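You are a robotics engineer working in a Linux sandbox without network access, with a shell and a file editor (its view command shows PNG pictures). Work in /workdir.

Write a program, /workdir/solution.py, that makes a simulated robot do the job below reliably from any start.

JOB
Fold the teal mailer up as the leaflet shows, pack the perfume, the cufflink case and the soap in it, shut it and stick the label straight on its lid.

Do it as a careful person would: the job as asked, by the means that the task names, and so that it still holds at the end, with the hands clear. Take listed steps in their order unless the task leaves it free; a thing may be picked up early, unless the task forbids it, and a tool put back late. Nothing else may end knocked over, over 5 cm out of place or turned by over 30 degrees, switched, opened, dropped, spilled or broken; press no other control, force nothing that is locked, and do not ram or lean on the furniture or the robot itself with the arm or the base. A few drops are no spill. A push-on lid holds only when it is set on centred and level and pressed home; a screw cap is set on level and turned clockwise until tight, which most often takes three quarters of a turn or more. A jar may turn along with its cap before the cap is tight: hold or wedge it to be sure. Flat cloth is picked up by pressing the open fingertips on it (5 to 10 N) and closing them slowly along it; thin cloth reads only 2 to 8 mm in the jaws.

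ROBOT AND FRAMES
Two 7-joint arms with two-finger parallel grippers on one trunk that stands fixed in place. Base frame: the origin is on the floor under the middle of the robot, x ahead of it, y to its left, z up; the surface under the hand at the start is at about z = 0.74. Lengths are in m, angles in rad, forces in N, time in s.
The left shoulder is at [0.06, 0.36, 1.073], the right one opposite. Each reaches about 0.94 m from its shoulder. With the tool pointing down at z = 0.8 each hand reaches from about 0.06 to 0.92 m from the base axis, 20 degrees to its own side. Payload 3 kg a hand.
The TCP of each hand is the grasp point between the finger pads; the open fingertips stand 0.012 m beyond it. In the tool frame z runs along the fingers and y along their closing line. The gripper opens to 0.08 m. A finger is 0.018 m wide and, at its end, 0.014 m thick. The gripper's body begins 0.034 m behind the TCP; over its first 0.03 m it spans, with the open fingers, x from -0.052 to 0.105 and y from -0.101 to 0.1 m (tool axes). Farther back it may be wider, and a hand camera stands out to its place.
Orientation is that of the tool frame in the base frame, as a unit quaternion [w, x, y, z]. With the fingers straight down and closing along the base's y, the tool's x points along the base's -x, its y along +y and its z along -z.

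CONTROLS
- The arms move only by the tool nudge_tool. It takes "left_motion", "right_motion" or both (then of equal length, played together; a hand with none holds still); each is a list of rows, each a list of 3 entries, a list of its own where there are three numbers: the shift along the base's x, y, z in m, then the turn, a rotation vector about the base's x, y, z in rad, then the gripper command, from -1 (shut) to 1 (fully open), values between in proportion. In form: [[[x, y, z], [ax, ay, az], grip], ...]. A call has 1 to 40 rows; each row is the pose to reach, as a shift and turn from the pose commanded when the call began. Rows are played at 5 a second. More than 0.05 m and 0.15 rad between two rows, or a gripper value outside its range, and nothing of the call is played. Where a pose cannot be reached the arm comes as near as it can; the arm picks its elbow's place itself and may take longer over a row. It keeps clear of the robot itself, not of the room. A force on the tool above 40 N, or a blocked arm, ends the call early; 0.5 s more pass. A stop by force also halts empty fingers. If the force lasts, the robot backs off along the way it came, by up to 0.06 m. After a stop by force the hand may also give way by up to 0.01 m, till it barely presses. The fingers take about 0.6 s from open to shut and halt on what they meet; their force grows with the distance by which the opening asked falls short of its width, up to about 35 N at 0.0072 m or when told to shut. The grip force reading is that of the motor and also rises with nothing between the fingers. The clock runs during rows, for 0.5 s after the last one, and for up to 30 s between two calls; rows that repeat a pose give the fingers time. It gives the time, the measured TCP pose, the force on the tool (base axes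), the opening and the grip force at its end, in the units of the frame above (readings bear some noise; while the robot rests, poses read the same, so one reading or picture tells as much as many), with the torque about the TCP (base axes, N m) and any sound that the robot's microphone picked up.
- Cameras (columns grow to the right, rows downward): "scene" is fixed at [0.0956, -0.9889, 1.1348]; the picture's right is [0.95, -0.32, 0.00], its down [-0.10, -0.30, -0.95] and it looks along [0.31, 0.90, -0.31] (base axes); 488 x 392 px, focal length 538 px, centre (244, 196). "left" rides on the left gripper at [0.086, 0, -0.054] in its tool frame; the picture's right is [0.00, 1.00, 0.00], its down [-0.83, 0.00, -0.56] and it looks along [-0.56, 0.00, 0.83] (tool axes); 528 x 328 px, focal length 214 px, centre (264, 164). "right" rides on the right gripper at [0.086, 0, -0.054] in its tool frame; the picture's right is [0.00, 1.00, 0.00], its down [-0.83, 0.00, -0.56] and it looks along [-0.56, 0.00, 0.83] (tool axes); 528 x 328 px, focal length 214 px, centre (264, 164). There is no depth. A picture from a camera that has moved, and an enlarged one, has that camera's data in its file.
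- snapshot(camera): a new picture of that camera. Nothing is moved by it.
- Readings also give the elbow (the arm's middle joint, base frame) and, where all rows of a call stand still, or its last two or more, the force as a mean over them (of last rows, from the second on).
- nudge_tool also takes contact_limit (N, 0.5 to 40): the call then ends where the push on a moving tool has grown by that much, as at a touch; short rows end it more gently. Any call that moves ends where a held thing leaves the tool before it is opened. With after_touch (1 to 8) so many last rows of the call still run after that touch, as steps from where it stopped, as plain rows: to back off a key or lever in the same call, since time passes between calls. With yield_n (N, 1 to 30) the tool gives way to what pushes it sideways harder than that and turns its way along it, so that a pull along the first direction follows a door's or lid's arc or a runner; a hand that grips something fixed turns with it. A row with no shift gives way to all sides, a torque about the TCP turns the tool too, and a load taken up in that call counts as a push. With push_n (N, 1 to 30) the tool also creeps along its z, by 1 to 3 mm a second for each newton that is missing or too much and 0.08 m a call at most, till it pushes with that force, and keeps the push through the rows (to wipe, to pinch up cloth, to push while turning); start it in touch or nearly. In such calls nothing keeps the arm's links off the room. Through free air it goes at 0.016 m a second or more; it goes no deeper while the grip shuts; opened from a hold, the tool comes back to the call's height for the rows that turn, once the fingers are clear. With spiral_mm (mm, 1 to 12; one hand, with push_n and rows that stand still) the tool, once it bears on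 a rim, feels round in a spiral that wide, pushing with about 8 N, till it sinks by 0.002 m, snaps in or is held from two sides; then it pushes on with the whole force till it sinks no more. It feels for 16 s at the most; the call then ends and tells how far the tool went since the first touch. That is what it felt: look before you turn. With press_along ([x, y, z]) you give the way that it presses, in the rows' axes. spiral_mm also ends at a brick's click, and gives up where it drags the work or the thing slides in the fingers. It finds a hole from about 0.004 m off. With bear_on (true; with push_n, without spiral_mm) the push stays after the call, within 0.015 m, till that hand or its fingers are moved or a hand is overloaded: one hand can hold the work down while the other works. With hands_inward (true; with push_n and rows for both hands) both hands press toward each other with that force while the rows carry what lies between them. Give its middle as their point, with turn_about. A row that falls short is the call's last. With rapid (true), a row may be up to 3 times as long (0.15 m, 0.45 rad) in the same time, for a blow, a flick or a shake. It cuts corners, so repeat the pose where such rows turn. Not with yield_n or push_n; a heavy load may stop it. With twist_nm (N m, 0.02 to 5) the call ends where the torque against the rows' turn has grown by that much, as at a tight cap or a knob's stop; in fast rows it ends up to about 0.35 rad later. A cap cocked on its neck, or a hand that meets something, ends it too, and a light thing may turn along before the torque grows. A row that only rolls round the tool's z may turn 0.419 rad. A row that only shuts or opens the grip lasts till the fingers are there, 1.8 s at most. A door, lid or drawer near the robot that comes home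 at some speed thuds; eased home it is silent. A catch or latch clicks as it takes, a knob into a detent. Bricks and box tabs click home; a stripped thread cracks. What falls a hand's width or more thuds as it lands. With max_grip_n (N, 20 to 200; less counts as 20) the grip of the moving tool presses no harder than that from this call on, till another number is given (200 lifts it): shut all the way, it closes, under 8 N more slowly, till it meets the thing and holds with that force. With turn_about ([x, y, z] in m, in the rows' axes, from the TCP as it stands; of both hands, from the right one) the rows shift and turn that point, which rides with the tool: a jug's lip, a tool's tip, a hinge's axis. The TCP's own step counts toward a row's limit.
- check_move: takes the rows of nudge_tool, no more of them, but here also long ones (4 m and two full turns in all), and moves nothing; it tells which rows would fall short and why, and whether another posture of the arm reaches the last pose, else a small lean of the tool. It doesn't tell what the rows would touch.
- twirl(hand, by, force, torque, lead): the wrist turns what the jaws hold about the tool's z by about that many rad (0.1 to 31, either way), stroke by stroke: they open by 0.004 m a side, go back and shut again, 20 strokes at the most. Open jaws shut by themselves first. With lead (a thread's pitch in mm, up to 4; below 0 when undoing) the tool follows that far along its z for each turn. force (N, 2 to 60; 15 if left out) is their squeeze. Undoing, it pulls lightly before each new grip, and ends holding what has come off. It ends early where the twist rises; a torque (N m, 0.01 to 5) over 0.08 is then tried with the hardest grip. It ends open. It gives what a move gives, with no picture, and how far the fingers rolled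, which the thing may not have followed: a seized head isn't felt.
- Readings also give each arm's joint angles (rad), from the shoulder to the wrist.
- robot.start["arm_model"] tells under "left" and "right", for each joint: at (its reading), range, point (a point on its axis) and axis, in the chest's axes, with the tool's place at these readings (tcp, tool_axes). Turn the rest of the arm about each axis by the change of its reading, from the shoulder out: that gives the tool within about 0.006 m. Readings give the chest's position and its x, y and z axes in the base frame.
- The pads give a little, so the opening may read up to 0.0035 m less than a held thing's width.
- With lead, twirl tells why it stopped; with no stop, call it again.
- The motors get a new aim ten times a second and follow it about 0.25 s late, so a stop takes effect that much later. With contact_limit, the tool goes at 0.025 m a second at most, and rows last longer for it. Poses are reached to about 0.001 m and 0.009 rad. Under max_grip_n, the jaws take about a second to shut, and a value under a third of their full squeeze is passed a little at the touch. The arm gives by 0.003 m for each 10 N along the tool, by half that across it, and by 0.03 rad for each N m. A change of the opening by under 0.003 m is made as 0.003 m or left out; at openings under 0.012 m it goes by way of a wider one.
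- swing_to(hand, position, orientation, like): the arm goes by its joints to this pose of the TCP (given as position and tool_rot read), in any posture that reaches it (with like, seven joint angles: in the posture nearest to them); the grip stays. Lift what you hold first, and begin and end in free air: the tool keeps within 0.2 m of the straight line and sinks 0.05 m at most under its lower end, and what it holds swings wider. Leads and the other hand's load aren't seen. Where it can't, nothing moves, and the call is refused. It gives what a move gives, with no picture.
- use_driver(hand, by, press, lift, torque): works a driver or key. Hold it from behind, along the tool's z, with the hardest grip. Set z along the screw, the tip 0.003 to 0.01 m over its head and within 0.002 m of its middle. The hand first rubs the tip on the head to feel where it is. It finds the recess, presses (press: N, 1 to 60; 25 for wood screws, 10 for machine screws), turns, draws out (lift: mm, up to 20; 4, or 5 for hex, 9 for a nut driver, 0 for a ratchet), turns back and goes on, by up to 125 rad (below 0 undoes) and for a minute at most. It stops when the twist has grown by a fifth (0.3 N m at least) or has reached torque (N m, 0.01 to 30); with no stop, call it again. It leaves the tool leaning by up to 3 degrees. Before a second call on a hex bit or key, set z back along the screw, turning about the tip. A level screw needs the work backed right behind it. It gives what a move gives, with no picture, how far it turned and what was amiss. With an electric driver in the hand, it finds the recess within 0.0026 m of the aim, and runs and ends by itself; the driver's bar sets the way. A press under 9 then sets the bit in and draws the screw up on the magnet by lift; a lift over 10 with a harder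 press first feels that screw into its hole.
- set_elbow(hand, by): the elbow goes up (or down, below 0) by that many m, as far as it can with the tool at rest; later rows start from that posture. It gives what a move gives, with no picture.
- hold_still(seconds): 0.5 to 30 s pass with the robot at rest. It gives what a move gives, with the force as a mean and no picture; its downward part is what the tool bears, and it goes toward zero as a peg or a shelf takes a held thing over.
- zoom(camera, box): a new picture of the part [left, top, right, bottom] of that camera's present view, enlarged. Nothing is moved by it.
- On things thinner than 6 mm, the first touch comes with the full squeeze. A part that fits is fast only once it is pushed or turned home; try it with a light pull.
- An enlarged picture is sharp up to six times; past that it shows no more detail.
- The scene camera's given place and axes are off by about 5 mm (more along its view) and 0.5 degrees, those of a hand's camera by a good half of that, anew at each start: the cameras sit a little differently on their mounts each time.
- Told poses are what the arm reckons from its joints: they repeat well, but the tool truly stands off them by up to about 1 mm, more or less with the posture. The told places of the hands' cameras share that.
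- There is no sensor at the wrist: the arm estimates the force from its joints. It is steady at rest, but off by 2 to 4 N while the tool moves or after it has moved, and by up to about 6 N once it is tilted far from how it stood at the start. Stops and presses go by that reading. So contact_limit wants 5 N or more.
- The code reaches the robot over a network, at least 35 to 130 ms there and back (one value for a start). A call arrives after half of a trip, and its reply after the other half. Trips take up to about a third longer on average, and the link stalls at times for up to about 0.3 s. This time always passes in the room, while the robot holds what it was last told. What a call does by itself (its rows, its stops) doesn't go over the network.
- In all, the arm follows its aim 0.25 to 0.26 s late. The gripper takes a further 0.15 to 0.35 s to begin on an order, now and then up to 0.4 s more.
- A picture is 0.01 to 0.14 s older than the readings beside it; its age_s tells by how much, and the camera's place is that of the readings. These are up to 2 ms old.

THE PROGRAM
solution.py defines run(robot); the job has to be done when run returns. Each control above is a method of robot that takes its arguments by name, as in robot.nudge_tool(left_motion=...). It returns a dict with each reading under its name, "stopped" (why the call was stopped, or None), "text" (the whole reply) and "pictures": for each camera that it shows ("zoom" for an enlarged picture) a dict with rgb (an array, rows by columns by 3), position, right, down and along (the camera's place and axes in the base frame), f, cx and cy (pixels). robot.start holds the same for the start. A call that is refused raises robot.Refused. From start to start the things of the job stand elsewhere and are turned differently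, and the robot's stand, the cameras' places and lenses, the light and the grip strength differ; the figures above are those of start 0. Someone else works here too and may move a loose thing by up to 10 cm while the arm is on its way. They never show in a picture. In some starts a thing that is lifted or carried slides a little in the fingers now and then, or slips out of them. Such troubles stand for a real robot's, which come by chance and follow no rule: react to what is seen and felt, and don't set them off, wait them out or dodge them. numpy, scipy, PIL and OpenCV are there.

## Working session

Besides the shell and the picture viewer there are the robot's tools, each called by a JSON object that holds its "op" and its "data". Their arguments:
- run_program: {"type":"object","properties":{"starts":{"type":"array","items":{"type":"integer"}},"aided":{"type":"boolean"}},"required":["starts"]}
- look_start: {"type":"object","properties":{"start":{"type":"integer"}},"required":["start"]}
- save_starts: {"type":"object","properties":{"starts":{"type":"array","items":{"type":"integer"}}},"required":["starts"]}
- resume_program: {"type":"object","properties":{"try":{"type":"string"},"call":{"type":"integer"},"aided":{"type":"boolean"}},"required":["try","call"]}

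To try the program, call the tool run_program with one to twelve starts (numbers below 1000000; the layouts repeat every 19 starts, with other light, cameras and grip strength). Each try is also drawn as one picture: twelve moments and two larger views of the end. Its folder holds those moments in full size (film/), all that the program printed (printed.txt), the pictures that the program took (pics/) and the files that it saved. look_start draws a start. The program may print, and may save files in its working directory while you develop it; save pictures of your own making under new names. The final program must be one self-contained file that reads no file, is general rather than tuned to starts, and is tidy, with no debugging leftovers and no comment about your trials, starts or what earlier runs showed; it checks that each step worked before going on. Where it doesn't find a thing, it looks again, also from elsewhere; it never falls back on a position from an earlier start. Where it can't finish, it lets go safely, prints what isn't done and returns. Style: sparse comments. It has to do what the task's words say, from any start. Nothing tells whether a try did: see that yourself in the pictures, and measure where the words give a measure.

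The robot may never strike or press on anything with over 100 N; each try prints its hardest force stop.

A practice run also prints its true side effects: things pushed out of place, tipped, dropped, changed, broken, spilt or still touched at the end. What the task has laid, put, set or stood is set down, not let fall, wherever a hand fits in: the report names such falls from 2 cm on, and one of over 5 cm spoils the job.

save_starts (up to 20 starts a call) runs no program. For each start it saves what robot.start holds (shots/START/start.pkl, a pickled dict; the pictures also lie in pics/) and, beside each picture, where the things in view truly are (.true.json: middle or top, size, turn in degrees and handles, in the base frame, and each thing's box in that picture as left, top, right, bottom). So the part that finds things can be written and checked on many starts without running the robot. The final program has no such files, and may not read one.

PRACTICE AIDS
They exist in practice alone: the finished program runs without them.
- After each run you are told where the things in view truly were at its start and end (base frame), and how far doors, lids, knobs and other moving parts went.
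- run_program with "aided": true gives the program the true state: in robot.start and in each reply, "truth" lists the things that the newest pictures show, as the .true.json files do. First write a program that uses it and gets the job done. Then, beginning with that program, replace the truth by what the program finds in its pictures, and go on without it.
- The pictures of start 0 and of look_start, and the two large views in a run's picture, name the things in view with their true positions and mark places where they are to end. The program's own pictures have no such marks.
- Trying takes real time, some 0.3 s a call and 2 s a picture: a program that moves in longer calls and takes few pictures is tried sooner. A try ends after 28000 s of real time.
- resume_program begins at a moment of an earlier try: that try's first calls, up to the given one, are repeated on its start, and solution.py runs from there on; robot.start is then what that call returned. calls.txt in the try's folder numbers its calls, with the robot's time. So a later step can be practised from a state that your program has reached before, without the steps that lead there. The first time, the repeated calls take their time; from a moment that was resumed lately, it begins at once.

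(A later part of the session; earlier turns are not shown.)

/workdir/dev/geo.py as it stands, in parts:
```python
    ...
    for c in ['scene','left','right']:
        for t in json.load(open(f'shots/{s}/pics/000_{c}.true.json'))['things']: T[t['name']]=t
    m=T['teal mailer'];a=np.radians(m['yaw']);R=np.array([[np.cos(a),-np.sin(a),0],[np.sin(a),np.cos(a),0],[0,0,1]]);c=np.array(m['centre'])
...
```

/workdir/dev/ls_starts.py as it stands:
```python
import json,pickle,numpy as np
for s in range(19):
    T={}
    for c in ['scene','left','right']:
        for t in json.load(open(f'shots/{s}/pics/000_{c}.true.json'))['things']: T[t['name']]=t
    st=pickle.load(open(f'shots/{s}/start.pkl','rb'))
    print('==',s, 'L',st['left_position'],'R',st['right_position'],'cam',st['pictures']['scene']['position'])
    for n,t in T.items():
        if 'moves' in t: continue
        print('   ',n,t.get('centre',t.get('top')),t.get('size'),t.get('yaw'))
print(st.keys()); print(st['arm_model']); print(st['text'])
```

```bash
cd /workdir; cat dev/model.py; echo -----; cat mk last zs; ls dev; ls runs; cat dev/e1.py
```

```text
"""offline shapes + distances"""
import numpy as np, pickle, re, ast
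from scipy.spatial import ConvexHull
def box(x,y,z): return np.array([[a,b,c] for a in x for b in y for c in z],float)
def ring(c,ax,r,n=12):
    ax=np.array(ax,float);u=np.cross(ax,[.3,.5,.8]);u/=np.linalg.norm(u);v=np.cross(ax,u)
    t=np.arange(n)*2*np.pi/n;return np.array(c)+r*(np.cos(t)[:,None]*u+np.sin(t)[:,None]*v)
def cyl(a,b,r,r2=None):
    a,b=np.array(a,float),np.array(b,float);ax=(b-a)/np.linalg.norm(b-a);return np.vstack([ring(a,ax,r),ring(b,ax,r2 or r)])
def hand_parts(w):
    P={}
    for s,n in ((1,'+'),(-1,'-')):
        h=w/2
        P['tip'+n]=np.vstack([box((-5.3,5.3),(s*h,s*(h+13.5)),(0,)),box((-7.8,7.8),(s*h,s*(h+13.5)),(-1,)),box((-8.8,8.8),(s*h,s*(h+13.5)),(-3.5,-18))])
        P['fin'+n]=np.vstack([box((-8.8,8.8),(s*(h+7),s*(h+15)),(-18,)),box((-10.5,10.5),(s*(h+10),s*(h+24.5)),(-35,-47))])
    P['body']=np.vstack([box((-17,17),(-92,92),(-46.5,)),box((-20,20),(-101,101),(-56,)),box((-29,29),(-96,96),(-118,))])
    P['cw']=box((-52,-30),(-16,16),(-58,-98))
    P['cam']=np.array([[x,y,z] for y in(-13,13) for x,z in((90,-61),(109,-83),(88,-97),(73,-75))],float)
    P['stalk']=np.array([[x,y,z] for y in(-6,6) for x,z in((78,-80),(82,-89),(28,-110),(26,-99))],float)
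    P['l7']=cyl((0,0,-125),(0,0,-168),44)
    P['knob']=np.vstack([box((-37,37),(-80,-30),(-133,-165)),box((-22,22),(-92,),(-133,-152))])
    P['cable']=box((-20,8),(40,97),(-118,-138))
    P['l6']=np.vstack([cyl((0,0,-168),(0,0,-285),45),ring((0,0,-302),(0,0,1),30)])
    return P
def hand_world(q,TIP=12.4):
    t=q.p+q.R[:,2]*TIP
    return {k:v@q.R.T+t for k,v in hand_parts(q.w).items()}
def arm_world(ch,j,w,Pose):
    p,R,pts,ax=ch.forward(np.array(j));P=hand_world(Pose(p,R,w))
    W=pts[4];a5=ax[4]*np.sign(ax[4]@(W-pts[3]));a6=ax[5];T=p-R[:,2]*207
    P['w6']=np.vstack([ring(W-55*a6,a6,30),ring(W-35*a6,a6,48),ring(W+40*a6,a6,48),ring(T,(T-W)/np.linalg.norm(T-W),43)])
    P['lobe']=np.vstack([ring(W+40*a6,a6,52),ring(W+85*a6,a6,45),ring(W-60*a5+128*a6,a6,25),ring(W-200*a5+50*a6,a5,35)])
    P['fore']=cyl(W-160*a5,W-400*a5,56)
    P['elb']=cyl(pts[3]-90*ax[3],pts[3]+90*ax[3],56)
    P['upper']=cyl(pts[0]-[0,0,330],pts[0]+[0,0,40],85)
    P['up2']=cyl(pts[0],pts[2],62)
    return P
def gjk(A,B):
    """distance between hulls (0 if they cross)"""
    from scipy.optimize import nnls
    S=[A.mean(0)-B.mean(0)];v=S[0]
    for _ in range(40):
        w=A[np.argmin(A@v)]-B[np.argmax(B@v)]
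        if v@v-v@w<1e-3*np.sqrt(v@v): break
        S.append(w);Q=np.array(S)
        l=nnls(np.vstack([Q.T,np.full(len(S),1e4)]),[0,0,0,1e4])[0];l/=l.sum()
        v=l@Q;S=[s for s,k in zip(S,l) if k>1e-9]
        if v@v<1e-3: return 0.0
    return float(np.sqrt(v@v))
_D=np.random.RandomState(0).randn(600,3);_D/=np.linalg.norm(_D,axis=1)[:,None]
def depth(A,B):
    N=np.vstack([_D,ConvexHull(A).equations[:,:3],-ConvexHull(B).equations[:,:3]])
    return float(((A@N.T).max(0)-(B@N.T).min(0)).min())
def near(PA,PB,cut=40):
    out=[]
    sb={k:(v.mean(0),np.linalg.norm(v-v.mean(0),axis=1).max()) for k,v in PB.items()}
    for a,A in PA.items():
        ca=A.mean(0);ra=np.linalg.norm(A-ca,axis=1).max()
        for b,B in PB.items():
            v=ca-sb[b][0];n=np.linalg.norm(v)
            if n-ra-sb[b][1]>cut or ((A@v).min()-(B@v).max())/n>cut: continue
            d=gjk(A,B)
            if d==0: d=-depth(A,B)
            if d<cut: out.append((round(d,1),a,b))
    return sorted(out)
def replies(f):
    out=[]
    for blk in open(f).read().split('== ')[1:]:
        d={'text':blk,'n':int(blk.split()[0])}
        for l in blk.split('\n'):
            if ': ' in l:
                k,v=l.split(': ',1)
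                try: d[k]=ast.literal_eval(v)
                except Exception: pass
        out.append(d)
    return out
-----
#!/bin/bash
cd /workdir; cat dev/core0.py dev/dbg.py "$@" > solution.py
#!/bin/bash
cd /workdir; ls -d runs/* | tail -${1:-1} | head -1
#!/bin/bash
cd /workdir; python3 dev/mont.py /tmp/m.png ${1:-3} ${2:-1} $(./last)/pics/*_zoom.png
core0.py
dbg.py
e1.py
geo.py
ls_starts.py
model.py
mont.py
rect.py
002_start6
003_start11
004_start6
005_start6
006_start6
007_start6
008_start6
009_start6
010_start6
011_start6
012_start6
013_start6
014_start6
015_start6
016_start12
017_start12
018_start12
019_start12
020_start12
def main(A,robot):
    t=truth(robot.start)['label'];L=Frame([t['centre'][0]*1000,t['centre'][1]*1000,740],t['yaw'])
    R=down(-90,(0,73))
    G=lambda x,z,w:L.pose((x,-35,z),R,w)
    A.move({'right':A.route('right',A.cmd['right'],G(60,160,34)),'left':A.route('left',A.cmd['left'],L.pose((-110,-150,120),down(-140,(-140,25)),80))})
    A.move({'right':[G(50,100,34),G(45,89,34)]})
    A.move({'right':[G(16,89,34)]},step=8);log(A,'in',['right'])
    c=L.world((0,-10,85))
    peek(A,c,55,'left')
    A.move({'right':[G(16,89,w) for w in (28,22,16)]});log(A,'half',['right'])
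    peek(A,c,55,'left')
    A.move({'right':[G(16,89,w) for w in (12,0,0)]});log(A,'shut',['right']);print(A.last['right_width'],truth(A.last)['label'])
    peek(A,c,55,'left')
    A.move({'right':[G(16,105,0)]},step=4);log(A,'up',['right']);print(A.last['right_width'],truth(A.last)['label'])
    peek(A,c,55,'left')
    A.move({'right':[G(16,150,0)]},step=6);log(A,'up',['right']);print(A.last['right_width'],truth(A.last)['label'])
    peek(A,c+[0,0,40],65,'left')
    A.move({'right':[G(16,150,20)]*8},step=6);log(A,'open',['right']);print(A.last['right_width'],truth(A.last)['label'])
    peek(A,c+[0,0,40],65,'left')
```

```bash
cd /workdir; ls pics start0/pics shots/12 shots/12/pics; python3 dev/ls_starts.py 2>&1 | head -80
```

```text
pics:

shots/12:
pics
start.pkl

shots/12/pics:
000_left.json
000_left.png
000_left.true.json
000_right.json
000_right.png
000_right.true.json
000_scene.json
000_scene.png
000_scene.true.json

start0/pics:
000_left.json
000_left.png
000_right.json
000_right.png
000_scene.json
000_scene.png
== 0 L [0.6397, 0.03, 1.0789] R [0.4513, -0.3616, 1.0031] cam [ 0.0956 -0.9889  1.1348]
    teal mailer [0.419, -0.301, 0.741] [0.181, 0.118, 0.003] 7.0
    perfume [0.419, 0.184, 0.751] [0.08, 0.03, 0.022] 131.0
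    teal mailer inside [0.419, -0.297, 0.743] [0.137, 0.091] 7.0
    cufflink case [0.527, 0.257, 0.75] [0.05, 0.04, 0.02] 150.0
    soap [0.303, 0.082, 0.749] [0.052, 0.036, 0.018] 170.0
    label [0.382, -0.506, 0.815] [0.056, 0.084, 0.0] -86.0
    label feeder [0.422, -0.503, 0.777] [0.12, 0.118, 0.075] -86.0
    leaflet [0.734, 0.062, 0.873] [0.42, 0.193, 0.265] -84.0
== 1 L [0.5176, 0.1065, 1.0594] R [0.5186, -0.3117, 1.0444] cam [-0.1698 -0.8309  1.0956]
    teal mailer [0.399, -0.193, 0.741] [0.181, 0.118, 0.003] -82.0
    perfume [0.403, 0.169, 0.751] [0.08, 0.03, 0.022] -85.0
    teal mailer inside [0.403, -0.192, 0.743] [0.137, 0.091] -82.0
    cufflink case [0.504, 0.202, 0.75] [0.05, 0.04, 0.02] -155.0
    soap [0.653, 0.077, 0.749] [0.052, 0.036, 0.018] 6.0
    label [0.524, -0.479, 0.815] [0.056, 0.084, 0.0] -85.0
    label feeder [0.565, -0.475, 0.777] [0.12, 0.118, 0.075] -85.0
== 2 L [0.5174, -0.01, 0.9764] R [0.3737, -0.3542, 1.0125] cam [-0.0538 -0.9512  1.2077]
    teal mailer [0.49, -0.272, 0.741] [0.181, 0.118, 0.003] 72.0
    perfume [0.465, 0.142, 0.751] [0.08, 0.03, 0.022] -93.0
    teal mailer inside [0.487, -0.271, 0.743] [0.137, 0.091] 72.0
    cufflink case [0.41, 0.026, 0.75] [0.05, 0.04, 0.02] -59.0
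    soap [0.309, 0.09, 0.749] [0.052, 0.036, 0.018] -34.0
    label [0.348, -0.549, 0.815] [0.056, 0.084, 0.0] -94.0
== 3 L [0.5516, 0.112, 0.9999] R [0.424, -0.3566, 1.0386] cam [-0.0807 -1.1421  1.1226]
    teal mailer [0.467, -0.25, 0.741] [0.181, 0.118, 0.003] -85.0
    perfume [0.579, 0.01, 0.751] [0.08, 0.03, 0.022] -45.0
    teal mailer inside [0.471, -0.25, 0.743] [0.137, 0.091] -85.0
    cufflink case [0.489, 0.081, 0.75] [0.05, 0.04, 0.02] 93.0
    soap [0.517, 0.198, 0.749] [0.052, 0.036, 0.018] -66.0
    label [0.635, -0.427, 0.815] [0.056, 0.084, 0.0] -89.0
== 4 L [0.5508, 0.3812, 0.9764] R [0.4086, -0.0367, 1.053] cam [ 0.2149 -0.7599  1.2787]
    teal mailer [0.533, 0.03, 0.741] [0.181, 0.118, 0.003] -21.0
    perfume [0.394, 0.252, 0.751] [0.08, 0.03, 0.022] -120.0
    teal mailer inside [0.534, 0.034, 0.743] [0.137, 0.091] -21.0
    cufflink case [0.685, 0.363, 0.75] [0.05, 0.04, 0.02] -68.0
    soap [0.533, 0.372, 0.749] [0.052, 0.036, 0.018] -71.0
    label [0.535, -0.272, 0.815] [0.056, 0.084, 0.0] -118.0
== 5 L [0.5268, 0.2093, 0.9844] R [0.5572, -0.3198, 0.9839] cam [ 0.1407 -0.9685  1.199 ]
    teal mailer [0.403, -0.129, 0.741] [0.181, 0.118, 0.003] 25.0
    perfume [0.445, 0.19, 0.751] [0.08, 0.03, 0.022] 85.0
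    teal mailer inside [0.402, -0.126, 0.743] [0.137, 0.091] 25.0
    cufflink case [0.547, 0.139, 0.75] [0.05, 0.04, 0.02] -161.0
    soap [0.578, 0.264, 0.749] [0.052, 0.036, 0.018] -14.0
    label [0.438, -0.49, 0.815] [0.056, 0.084, 0.0] -55.0
    label feeder [0.472, -0.467, 0.777] [0.12, 0.118, 0.075] -55.0
    leaflet [0.796, 0.134, 0.873] [0.42, 0.193, 0.265] -81.0
== 6 L [0.5256, 0.2252, 0.9832] R [0.4709, -0.2225, 1.0768] cam [ 0.2179 -0.9138  1.1482]
    teal mailer [0.433, -0.085, 0.741] [0.181, 0.118, 0.003] -94.0
    perfume [0.56, 0.192, 0.751] [0.08, 0.03, 0.022] -163.0
    teal mailer inside [0.437, -0.085, 0.743] [0.137, 0.091] -94.0
    cufflink case [0.374, 0.243, 0.75] [0.05, 0.04, 0.02] 105.0
    soap [0.468, 0.248, 0.749] [0.052, 0.036, 0.018] 98.0
    label [0.567, -0.399, 0.815] [0.056, 0.084, 0.0] -77.0
    leaflet [0.808, 0.16, 0.873] [0.42, 0.193, 0.265] -77.0
== 7 L [0.4774, 0.2872, 1.0392] R [0.5518, -0.1224, 1.0365] cam [-0.7903 -1.7342  1.3971]
    teal mailer [0.482, 0.049, 0.741] [0.181, 0.118, 0.003] -144.0
    perfume [0.485, 0.337, 0.751] [0.08, 0.03, 0.022] 55.0
    teal mailer inside [0.484, 0.045, 0.743] [0.137, 0.091] -144.0
    cufflink case [0.656, 0.369, 0.75] [0.05, 0.04, 0.02] 88.0
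    label [0.382, -0.283, 0.815] [0.056, 0.084, 0.0] -56.0
    label feeder [0.416, -0.26, 0.777] [0.12, 0.118, 0.075] -56.0
== 8 L [0.5217, 0.3471, 1.0054] R [0.5488, -0.1695, 1.0506] cam [0.1862 0.0211 1.8483]
    teal mailer [0.363, -0.012, 0.741] [0.181, 0.118, 0.003] -117.0
    perfume [0.469, 0.31, 0.751] [0.08, 0.03, 0.022] 180.0
    teal mailer inside [0.367, -0.014, 0.743] [0.137, 0.091] -117.0
    cufflink case [0.588, 0.132, 0.75] [0.05, 0.04, 0.02] -137.0
    soap [0.365, 0.348, 0.749] [0.052, 0.036, 0.018] 104.0
    label [0.562, -0.42, 0.815] [0.056, 0.084, 0.0] -88.0
    leaflet [0.76, 0.195, 0.873] [0.42, 0.193, 0.265] -98.0
    label feeder [0.603, -0.419, 0.777] [0.12, 0.118, 0.075] -88.0
== 9 L [0.5534, 0.3622, 1.0668] R [0.5167, -0.1303, 1.0391] cam [0.0849 0.1154 2.1623]
    teal mailer [0.521, 0.024, 0.741] [0.181, 0.118, 0.003] -122.0
    perfume [0.691, 0.272, 0.751] [0.08, 0.03, 0.022] 139.0
    teal mailer inside [0.525, 0.022, 0.743] [0.137, 0.091] -122.0
    cufflink case [0.472, 0.348, 0.75] [0.05, 0.04, 0.02] -145.0
    soap [0.726, 0.109, 0.749] [0.052, 0.036, 0.018] -31.0
    label [0.534, -0.399, 0.815] [0.056, 0.084, 0.0] -60.0
    label feeder [0.569, -0.378, 0.777] [0.12, 0.118, 0.075] -60.0
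== 10 L [0.5263, 0.239, 1.0348] R [0.6298, -0.2264, 1.0379] cam [ 0.0011 -0.8046  1.0567]
```

View /workdir/start0/pics/000_scene.png

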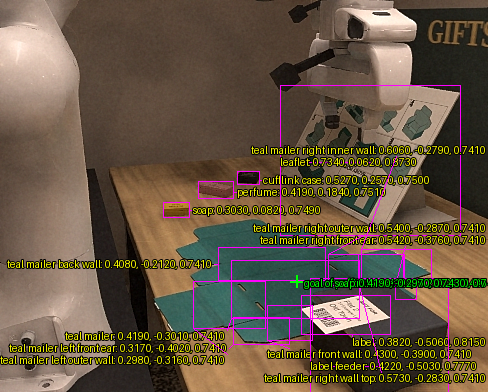

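```bash
cd /workdir; python3 - <<'E'
import json,pickle
for t in json.load(open('shots/12/pics/000_scene.true.json'))['things'] if isinstance(json.load(open('shots/12/pics/000_scene.true.json')),dict) else json.load(open('shots/12/pics/000_scene.true.json')): print({k:v for k,v in t.items() if k!='box'})
s=pickle.load(open('shots/12/start.pkl','rb'));print(s.keys());print(s['arm_model']['left'])
E
python3 dev/ls_starts.py 2>&1 | tail -n +80 | grep -v inside; cat dev/rect.py; tail -30 runs/016_start12/printed.txt; head -30 runs/016_start12/replies.txt
```

```text
{'name': 'teal mailer', 'centre': [0.519, 0.013, 0.741], 'size': [0.181, 0.118, 0.003], 'yaw': -117.0, 'tilt': 0, 'foot_top_z': [0.74, 0.743]}
{'name': 'perfume', 'centre': [0.721, 0.167, 0.751], 'size': [0.08, 0.03, 0.022], 'yaw': 149.0, 'tilt': 0, 'foot_top_z': [0.74, 0.762]}
{'name': 'teal mailer inside', 'top': [0.523, 0.011, 0.743], 'size': [0.137, 0.091], 'yaw': -117.0}
{'name': 'cufflink case', 'centre': [0.647, 0.266, 0.75], 'size': [0.05, 0.04, 0.02], 'yaw': 118.0, 'tilt': 0, 'foot_top_z': [0.74, 0.76]}
{'name': 'soap', 'centre': [0.458, 0.368, 0.749], 'size': [0.052, 0.036, 0.018], 'yaw': 159.0, 'tilt': 0, 'foot_top_z': [0.74, 0.758]}
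{'name': 'label', 'centre': [0.664, -0.324, 0.815], 'size': [0.056, 0.084, 0.0], 'yaw': -97.0, 'tilt': 0, 'foot_top_z': [0.814, 0.816]}
{'name': 'teal mailer right back ear', 'centre': [0.547, -0.128, 0.741], 'handles': [[0.534, -0.145, 0.741]], 'moves': 'turns', 'axis': [-0.89, 0.45, 0.0], 'pivot': [0.56, -0.106, 0.741], 'now': 0.0, 'shut_open': [90.0, 0.0]}
{'name': 'teal mailer right lid wing', 'centre': [0.633, -0.158, 0.741], 'handles': [[0.634, -0.183, 0.741]], 'moves': 'turns', 'axis': [-0.89, 0.45, 0.0], 'pivot': [0.64, -0.137, 0.741], 'now': 0.0, 'shut_open': [90.0, 0.0]}
{'name': 'label feeder', 'centre': [0.705, -0.33, 0.777], 'size': [0.12, 0.118, 0.075], 'yaw': -97.0, 'tilt': 0, 'foot_top_z': [0.74, 0.815]}
{'name': 'teal mailer right wall top', 'centre': [0.449, -0.126, 0.741], 'moves': 'turns', 'axis': [-0.89, 0.45, 0.0], 'pivot': [0.451, -0.123, 0.741], 'now': 0.0, 'shut_open': [90.0, 0.0]}
{'name': 'teal mailer right inner wall', 'centre': [0.434, -0.155, 0.741], 'handles': [[0.424, -0.175, 0.741]], 'moves': 'turns', 'axis': [-0.89, 0.45, 0.0], 'pivot': [0.448, -0.129, 0.741], 'now': 0.0, 'shut_open': [90.0, 0.0]}
{'name': 'teal mailer right outer wall', 'centre': [0.464, -0.095, 0.741], 'moves': 'turns', 'axis': [-0.89, 0.45, 0.0], 'pivot': [0.478, -0.068, 0.741], 'now': -0.0, 'shut_open': [90.0, 0.0]}
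{'name': 'teal mailer lid', 'centre': [0.678, -0.067, 0.741], 'moves': 'turns', 'axis': [-0.45, -0.89, 0.0], 'pivot': [0.626, -0.041, 0.741], 'now': -0.0, 'shut_open': [90.0, 0.0]}
{'name': 'teal mailer back wall', 'centre': [0.599, -0.027, 0.741], 'moves': 'turns', 'axis': [-0.45, -0.89, 0.0], 'pivot': [0.572, -0.013, 0.741], 'now': -0.0, 'shut_open': [90.0, 0.0]}
{'name': 'teal mailer tuck flap', 'centre': [0.753, -0.104, 0.741], 'handles': [[0.77, -0.113, 0.741]], 'moves': 'turns', 'axis': [-0.45, -0.89, 0.0], 'pivot': [0.729, -0.092, 0.741], 'now': -0.0, 'shut_open': [90.0, 0.0]}
{'name': 'teal mailer left front ear', 'centre': [0.491, 0.154, 0.741], 'handles': [[0.504, 0.171, 0.741]], 'moves': 'turns', 'axis': [0.89, -0.45, 0.0], 'pivot': [0.478, 0.132, 0.741], 'now': -0.0, 'shut_open': [90.0, 0.0]}
dict_keys(['stopped', 'text', 'time_s', 'left_position', 'left_tool_rot', 'left_wrist_force', 'left_ft_torque', 'left_width', 'left_grasp_force', 'left_joint angles', 'left_elbow', 'right_position', 'right_tool_rot', 'right_wrist_force', 'right_ft_torque', 'right_width', 'right_grasp_force', 'right_joint angles', 'right_elbow', 'chest position', 'chest axes', 'pictures', 'arm_model'])
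{'at': [0.05114, -0.38973, 0.05777, 2.4562, 0.02513, 1.0732, 0.09215], 'range': [[-2.86234, 2.86234], [-1.72788, 1.72788], [-2.86234, 2.86234], [0.10472, 3.03687], [-2.86234, 2.86234], [-0.57596, 3.12414], [-3.64774, 2.07694]], 'point': [[0.06, 0.36, 0.0], [0.06, 0.36, 0.0], [-0.0599, 0.3661, 0.2923], [0.0159, 0.3575, 0.3236], [0.3911, 0.3206, 0.2133], [0.3911, 0.3206, 0.2133], [0.4789, 0.3124, 0.1065]], 'axis': [[0.0, 0.0, -1.0], [0.0511, 0.9987, 0.0], [0.3795, -0.0194, -0.925], [0.1043, 0.9943, 0.0219], [-0.8756, 0.0814, 0.4761], [0.0924, 0.9957, -0.0002], [-0.0015, 0.0004, 1.0]], 'slides': [False, False, False, False, False, False, False], 'tcp': [0.479, 0.3123, 0.0065], 'tool_axes': [[-1.0, 0.0004, -0.0015], [0.0004, 1.0, -0.0004], [0.0015, -0.0004, -1.0]]}
== 10 L [0.5263, 0.239, 1.0348] R [0.6298, -0.2264, 1.0379] cam [ 0.0011 -0.8046  1.0567]
    teal mailer [0.519, -0.127, 0.741] [0.181, 0.118, 0.003] -106.0
    perfume [0.67, 0.195, 0.751] [0.08, 0.03, 0.022] -120.0
    cufflink case [0.512, 0.173, 0.75] [0.05, 0.04, 0.02] -55.0
    soap [0.465, 0.291, 0.749] [0.052, 0.036, 0.018] -179.0
    label [0.64, -0.405, 0.815] [0.056, 0.084, 0.0] -120.0
    label feeder [0.676, -0.426, 0.777] [0.12, 0.118, 0.075] -120.0
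== 11 L [0.4336, 0.297, 1.0106] R [0.5807, -0.2374, 1.0492] cam [ 0.0746 -0.0457  1.801 ]
    teal mailer [0.422, 0.006, 0.741] [0.181, 0.118, 0.003] -109.0
    perfume [0.517, 0.285, 0.751] [0.08, 0.03, 0.022] 5.0
    cufflink case [0.402, 0.272, 0.75] [0.05, 0.04, 0.02] 68.0
    soap [0.607, 0.198, 0.749] [0.052, 0.036, 0.018] 39.0
    label [0.443, -0.446, 0.815] [0.056, 0.084, 0.0] -89.0
    label feeder [0.484, -0.445, 0.777] [0.12, 0.118, 0.075] -89.0
== 12 L [0.4789, 0.3122, 1.0794] R [0.5704, -0.1912, 1.0484] cam [ 0.2688 -0.849   1.1148]
    teal mailer [0.519, 0.013, 0.741] [0.181, 0.118, 0.003] -117.0
    perfume [0.721, 0.167, 0.751] [0.08, 0.03, 0.022] 149.0
    cufflink case [0.647, 0.266, 0.75] [0.05, 0.04, 0.02] 118.0
    soap [0.458, 0.368, 0.749] [0.052, 0.036, 0.018] 159.0
    label [0.664, -0.324, 0.815] [0.056, 0.084, 0.0] -97.0
    label feeder [0.705, -0.33, 0.777] [0.12, 0.118, 0.075] -97.0
== 13 L [0.5252, 0.3731, 0.9999] R [0.4816, -0.0586, 0.9816] cam [ 0.2972 -0.7892  1.1272]
    teal mailer [0.384, 0.046, 0.741] [0.181, 0.118, 0.003] -105.0
    perfume [0.35, 0.379, 0.751] [0.08, 0.03, 0.022] -155.0
    cufflink case [0.492, 0.363, 0.75] [0.05, 0.04, 0.02] 98.0
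    soap [0.567, 0.214, 0.749] [0.052, 0.036, 0.018] 152.0
    label [0.528, -0.254, 0.815] [0.056, 0.084, 0.0] -112.0
    label feeder [0.567, -0.269, 0.777] [0.12, 0.118, 0.075] -112.0
== 14 L [0.5572, 0.207, 1.0405] R [0.584, -0.3338, 1.0619] cam [-0.0704 -0.8949  1.0694]
    teal mailer [0.436, -0.068, 0.741] [0.181, 0.118, 0.003] -176.0
    perfume [0.524, 0.227, 0.751] [0.08, 0.03, 0.022] 131.0
    cufflink case [0.607, 0.119, 0.75] [0.05, 0.04, 0.02] -32.0
    soap [0.415, 0.246, 0.749] [0.052, 0.036, 0.018] 44.0
    label [0.608, -0.464, 0.815] [0.056, 0.084, 0.0] -65.0
    label feeder [0.645, -0.446, 0.777] [0.12, 0.118, 0.075] -65.0
    leaflet [0.838, 0.185, 0.873] [0.42, 0.193, 0.265] -92.0
== 15 L [0.5135, 0.2258, 1.0657] R [0.5747, -0.2297, 1.0127] cam [-0.0286 -0.8071  1.0825]
    teal mailer [0.372, -0.081, 0.741] [0.181, 0.118, 0.003] -110.0
    perfume [0.607, 0.147, 0.751] [0.08, 0.03, 0.022] -85.0
    cufflink case [0.476, 0.359, 0.75] [0.05, 0.04, 0.02] -166.0
    soap [0.422, 0.212, 0.749] [0.052, 0.036, 0.018] 13.0
    label [0.619, -0.403, 0.815] [0.056, 0.084, 0.0] -89.0
    label feeder [0.66, -0.402, 0.777] [0.12, 0.118, 0.075] -89.0
== 16 L [0.5192, 0.1982, 1.0599] R [0.5381, -0.2632, 1.027] cam [ 4.000e-04 -9.077e-01  1.264e+00]
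    teal mailer [0.472, -0.152, 0.741] [0.181, 0.118, 0.003] 128.0
    perfume [0.422, 0.263, 0.751] [0.08, 0.03, 0.022] -171.0
    cufflink case [0.503, 0.171, 0.75] [0.05, 0.04, 0.02] -146.0
    soap [0.33, 0.169, 0.749] [0.052, 0.036, 0.018] 2.0
    label [0.401, -0.466, 0.815] [0.056, 0.084, 0.0] -124.0
    label feeder [0.435, -0.489, 0.777] [0.12, 0.118, 0.075] -124.0
== 17 L [0.5778, 0.1438, 0.9785] R [0.5864, -0.3202, 0.9848] cam [ 0.1038 -0.9129  1.093 ]
    teal mailer [0.374, -0.132, 0.741] [0.181, 0.118, 0.003] -91.0
    perfume [0.437, 0.256, 0.751] [0.08, 0.03, 0.022] -125.0
    cufflink case [0.491, 0.057, 0.75] [0.05, 0.04, 0.02] -160.0
    soap [0.342, 0.14, 0.749] [0.052, 0.036, 0.018] 169.0
    label [0.558, -0.414, 0.815] [0.056, 0.084, 0.0] -62.0
    label feeder [0.595, -0.394, 0.777] [0.12, 0.118, 0.075] -62.0
    leaflet [0.759, 0.108, 0.873] [0.42, 0.193, 0.265] -82.0
== 18 L [0.6526, 0.1815, 1.0278] R [0.5166, -0.3398, 1.0763] cam [ 0.2795 -1.1039  1.0916]
    teal mailer [0.349, -0.145, 0.741] [0.181, 0.118, 0.003] -73.0
    perfume [0.404, 0.208, 0.751] [0.08, 0.03, 0.022] -17.0
    cufflink case [0.525, 0.199, 0.75] [0.05, 0.04, 0.02] -146.0
    soap [0.571, 0.321, 0.749] [0.052, 0.036, 0.018] 76.0
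    label [0.323, -0.536, 0.815] [0.056, 0.084, 0.0] -86.0
    leaflet [0.77, 0.012, 0.873] [0.42, 0.193, 0.265] -82.0
    label feeder [0.364, -0.533, 0.777] [0.12, 0.118, 0.075] -86.0
dict_keys(['stopped', 'text', 'time_s', 'left_position', 'left_tool_rot', 'left_wrist_force', 'left_ft_torque', 'left_width', 'left_grasp_force', 'left_joint angles', 'left_elbow', 'right_position', 'right_tool_rot', 'right_wrist_force', 'right_ft_torque', 'right_width', 'right_grasp_force', 'right_joint angles', 'right_elbow', 'chest position', 'chest axes', 'pictures', 'arm_model'])
{'left': {'at': [0.2166, 0.2508, 0.08221, 1.85337, -0.02356, 1.03865, 0.30892], 'range': [[-2.86234, 2.86234], [-1.72788, 1.72788], [-2.86234, 2.86234], [0.10472, 3.03687], [-2.86234, 2.86234], [-0.57596, 3.12414], [-3.64774, 2.07694]], 'point': [[0.06, 0.36, 0.0], [0.06, 0.36, 0.0], [0.1366, 0.3432, 0.3061], [0.2129, 0.3194, 0.2857], [0.5687, 0.2082, 0.1619], [0.5687, 0.2082, 0.1619], [0.6525, 0.1815, 0.0549]], 'axis': [[0.0, 0.0, -1.0], [0.2149, 0.9766, 0.0], [-0.2423, 0.0533, -0.9687], [0.2919, 0.9562, -0.0204], [-0.821, 0.2614, 0.5075], [0.3033, 0.9529, -0.0001], [0.0001, 0.0001, 1.0]], 'slides': [False, False, False, False, False, False, False], 'tcp': [0.6525, 0.1815, -0.0451], 'tool_axes': [[-1.0, -0.0007, 0.0001], [-0.0007, 1.0, -0.0001], [-0.0001, -0.0001, -1.0]]}, 'right': {'at': [0.05323, -0.27437, -0.0089, 2.35689, -0.00209, 1.05941, 0.0459], 'range': [[-2.86234, 2.86234], [-1.72788, 1.72788], [-2.86234, 2.86234], [0.10472, 3.03687], [-2.86234, 2.86234], [-0.57596, 3.12414], [-3.64774, 2.07694]], 'point': [[0.06, -0.36, 0.0], [0.06, -0.36, 0.0], [-0.0255, -0.3646, 0.3042], [0.0538, -0.3611, 0.3265], [0.4287, -0.3441, 0.2104], [0.4287, -0.3441, 0.2104], [0.5165, -0.34, 0.1034]], 'axis': [[0.0, 0.0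, 1.0], [-0.0532, 0.9986, 0.0], [-0.2705, -0.0144, 0.9626], [-0.0445, 0.999, 0.0024], [0.871, 0.04, -0.4897], [-0.0455, 0.999, 0.0007], [-0.0004, 0.0007, -1.0]], 'slides': [False, False, False, False, False, False, False], 'tcp': [0.5165, -0.3399, 0.0034], 'tool_axes': [[-1.0, 0.0004, 0.0004], [0.0004, 1.0, 0.0007], [-0.0004, 0.0007, -1.0]]}}
time_s: 0.0
left_position: [0.6526, 0.1815, 1.0278]
left_tool_rot: [0.0, 0.0, 1.0, 0.0]
left_wrist_force: [0.0, 0.0, 0.0]
left_ft_torque: [0.0, 0.0, 0.0]
left_width: 0.08
left_grasp_force: 0.1
left_joint angles: [0.216, 0.251, 0.082, 1.854, -0.023, 1.038, 0.309]
left_elbow: [0.213, 0.319, 1.3591]
right_position: [0.5166, -0.3398, 1.0763]
right_tool_rot: [0.0, 0.0, 1.0, 0.0]
right_wrist_force: [0.0, 0.0, 0.0]
right_ft_torque: [0.0, 0.0, 0.0]
right_width: 0.08
right_grasp_force: 0.1
right_joint angles: [0.052, -0.274, -0.009, 2.356, -0.002, 1.059, 0.045]
right_elbow: [0.0541, -0.3612, 1.4001]
chest position: [-0.0, 0.0, 1.073]
chest axes: [[1.0, 0.0, 0.0], [0.0, 1.0, 0.0], [0.0, 0.0, 1.0]]
import json,glob,numpy as np,cv2
c=np.array([0.422,0.006,0.743]);a=np.radians(-109);R=np.array([[np.cos(a),-np.sin(a),0],[np.sin(a),np.cos(a),0],[0,0,1]])
S=3.2
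xs=np.arange(-235,235,1/S);ys=np.arange(310,-135,-1/S)
X,Y=np.meshgrid(xs,ys);P=np.stack([X,Y,0*X],-1)/1000@R.T+c
acc=np.zeros(X.shape+(3,));W=np.zeros(X.shape)
for k,f in enumerate(sorted(glob.glob('runs/003_start11/pics/*zoom.png'))[:-1]):
    p=json.load(open(f[:-3]+'json'));im=cv2.imread(f)
    d=P-p['position'];z=d@p['along'];u=(d@p['right']/z*p['f']+p['cx']).astype('f4');v=(d@p['down']/z*p['f']+p['cy']).astype('f4')
    w=((u>1)&(u<im.shape[1]-2)&(v>1)&(v<im.shape[0]-2))*(1e-9 if k==0 else 1/(1+np.hypot(u-244,v-196)/30)**6)
    acc+=cv2.remap(im,u-.5,v-.5,cv2.INTER_CUBIC)*w[...,None];W+=w
o=np.clip(acc/np.maximum(W,1e-20)[...,None]*1.3,0,255).astype('u1')
for x in range(-220,221,20):
    u=int((x+235)*S);cv2.line(o,(u,0),(u,8),(0,0,255));cv2.putText(o,str(x),(u-14,22),0,.4,(0,0,255))
for y in range(-120,301,20):
    v=int((310-y)*S);cv2.line(o,(0,v),(8,v),(0,0,255));cv2.putText(o,str(y),(10,v+4),0,.4,(0,0,255))
    for x in range(-220,221,20): cv2.circle(o,(int((x+235)*S),v),1,(0,0,255),-1)
cv2.imwrite('/tmp/m.png',o)
50 t=11.8 l:e=[6.4,-1.1,7.5],1.1 F=[5.5,-5.4,12.6] r:e=[-2.1,1.1,0.5],0.3 F=[-7.0,1.7,1.0] BW=1 FW=41 ROW=1 M=[525, 11, 742],-116.0,1 
rel t=12.6 FW=15 ROW=1 M=[524, 11, 741],-116.0,0 
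up t=16.6 r:e=[-0.9,0.3,1.7],0.2 F=[-3.6,2.1,3.5] FW=74 M=[524, 11, 741],-116.0,0 
rel t=17.6 FW=35 M=[524, 11, 741],-116.0,0 
turned t=24.6 FW=35 M=[521, 12, 742],-116.0,0 
90 t=26.2 r:e=[-0.1,0.1,0.2],0.4 F=[-3.2,-0.1,-1.2] FW=78 BW=2 M=[528, 7, 743],-113.0,2 
rel t=27.7 FW=38 M=[528, 7, 742],-113.0,0 
90 t=29.3 r:e=[-0.6,-0.1,0.4],0.2 F=[-4.3,-0.2,-0.9] FW=80 BW=3 M=[531, 3, 744],-110.0,3 
rel t=30.7 FW=40 M=[531, 3, 742],-110.0,0 
90 t=32.3 r:e=[-1.1,-0.3,0.3],0.2 F=[-3.5,1.7,-2.8] FW=81 BW=3 M=[534, -1, 744],-108.0,3 
waited t=53.0 r:e=[-0.9,-0.6,-0.0],0.2 F=[-2.8,1.4,-3.1] FW=80 BW=3 M=[535, -1, 744],-107.0,3 
rel t=54.5 FW=45 M=[535, -1, 742],-107.0,0 
120 t=56.5 r:e=[-0.0,-0.4,0.9],0.2 F=[-4.7,-0.2,0.1] FW=104 M=[543, -10, 742],-101.0,0 
rel t=58.1 FW=51 M=[543, -10, 742],-101.0,0 
140 t=60.5 r:e=[-0.7,-0.0,0.9],0.2 F=[-2.4,-0.9,2.4] FW=113 M=[559, -22, 742],-90.0,0 
rel t=62.5 FW=58 M=[559, -22, 742],-89.0,0 
160 t=65.3 r:e=[-0.1,-0.1,0.1],0.3 F=[-3.8,-1.2,1.7] FW=126 M=[586, -33, 742],-73.0,0 
rel t=67.2 FW=64 M=[586, -33, 742],-73.0,0 
178 t=70.2 r:e=[-0.4,-2.1,4.5],1.2 F=[-8.4,-8.4,13.1] FW=135 LFE=-1 RFE=-1 M=[620, -34, 741],-54.0,0 
rel t=72.3 FW=69 LFE=-1 RFE=-1 M=[621, -34, 742],-54.0,0 
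5s t=77.9 FW=69 LFE=-1 RFE=-1 M=[621, -34, 742],-54.0,0 
25s t=98.5 FW=69 LFE=-1 RFE=-1 M=[621, -34, 742],-54.0,0 
== 1 nudge_tool
time_s: 6.6
left_position: [0.553, -0.0312, 0.8717]
left_tool_rot: [0.19, 0.941, -0.246, -0.133]
left_wrist_force: [-0.6, 0.0, 1.8]
left_ft_torque: [0.08, -0.15, 0.22]
left_width: 0.0
left_grasp_force: 24.2
left_joint angles: [0.166, 0.628, 0.454, 1.796, 0.232, 0.927, -3.245]
left_elbow: [0.2959, 0.284, 1.2852]
right_position: [0.3392, 0.0425, 0.8726]
right_tool_rot: [0.001, -0.522, 0.853, -0.002]
right_wrist_force: [0.7, -0.5, -2.2]
right_ft_torque: [0.22, 0.0, -0.08]
right_width: 0.0
right_grasp_force: 24.9
right_joint angles: [0.576, 0.192, 0.374, 2.435, -0.143, 0.532, -0.03]
right_elbow: [0.157, -0.2611, 1.3691]
left joints allow a turn about the tool's z of: [1.047, -5.585]
right joints allow a turn about the tool's z of: [2.269, -4.189]
chest position: [0.0001, 0.0001, 1.0729]
chest axes: [[1.0, 0.0, 0.0], [0.0, 1.0, -0.0002], [0.0, 0.0002, 1.0]]
== 2 nudge_tool
time_s: 9.2
left_position: [0.5442, -0.0406, 0.7582]
left_tool_rot: [0.189, 0.942, -0.244, -0.131]
left_wrist_force: [-8.1, 0.7, 19.2]
left_ft_torque: [0.54, -0.28, 0.05]
left_width: 0.0
left_grasp_force: 23.9
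```

```bash
cd /workdir; cat > dev/maps.py <<'E'
import json,pickle,glob,numpy as np,cv2
S=0.36
xs=np.arange(950,50,-1/S);ys=np.arange(600,-700,-1/S)
Y,X=np.meshgrid(ys,xs);P=np.stack([X,Y,0*X+740],-1)/1000
def px(p): return (int((600-p[1])*S),int((950-p[0])*S))
tiles=[]
for s in range(19):
    st=pickle.load(open(f'shots/{s}/start.pkl','rb'));o=np.zeros(X.shape+(3,),'u1');T={}
    for c in ('scene','right','left'):
        p=st['pictures'][c];im=p['rgb'][...,::-1].copy()
        d=P-p['position'];z=d@p['along'];u=(d@p['right']/z*p['f']+p['cx']).astype('f4');v=(d@p['down']/z*p['f']+p['cy']).astype('f4')
        w=(z>0)&(u>1)&(u<im.shape[1]-2)&(v>1)&(v<im.shape[0]-2)&(o.sum(-1)==0)
        o[w]=cv2.remap(im,u,v,cv2.INTER_LINEAR)[w]
        j=json.load(open(f'shots/{s}/pics/000_{c}.true.json'));j=j['things'] if isinstance(j,dict) else j
        T.update({t['name']:t for t in j})
    for n in ('teal mailer','perfume','soap','cufflink case','label feeder','leaflet'):
        if n in T:
            t=T[n];a=np.radians(t['yaw']);R=np.array([[np.cos(a),-np.sin(a)],[np.sin(a),np.cos(a)]])
            q=np.array([[1,1],[1,-1],[-1,-1],[-1,1]])*np.array(t['size'][:2])*500
            if n=='teal mailer':
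                h=[(118,-118),(142,-102),(142,-60),(220,-53),(220,53),(142,60),(142,102),(100,122),(131,170),(131,209),(78,230),(75,288)];q=np.array(h+[(-x,y) for x,y in h[::-1]])
            cv2.polylines(o,[np.array([px(v) for v in q@R.T+np.array(t['centre'][:2])*1000])],True,(0,0,255))
    for x in range(200,801,100):
        for y in range(-600,501,100): cv2.circle(o,px((x,y)),1+(y==0 and x==500),(0,255,255),-1)
    cv2.putText(o,str(s),(4,16),0,.6,(255,255,255),2);tiles.append(o)
tiles.append(0*o)
cv2.imwrite('/tmp/m.png',np.vstack([np.hstack(tiles[i:i+4]) for i in range(0,20,4)]))
E
python3 dev/maps.py
```

```text
(no output)
```

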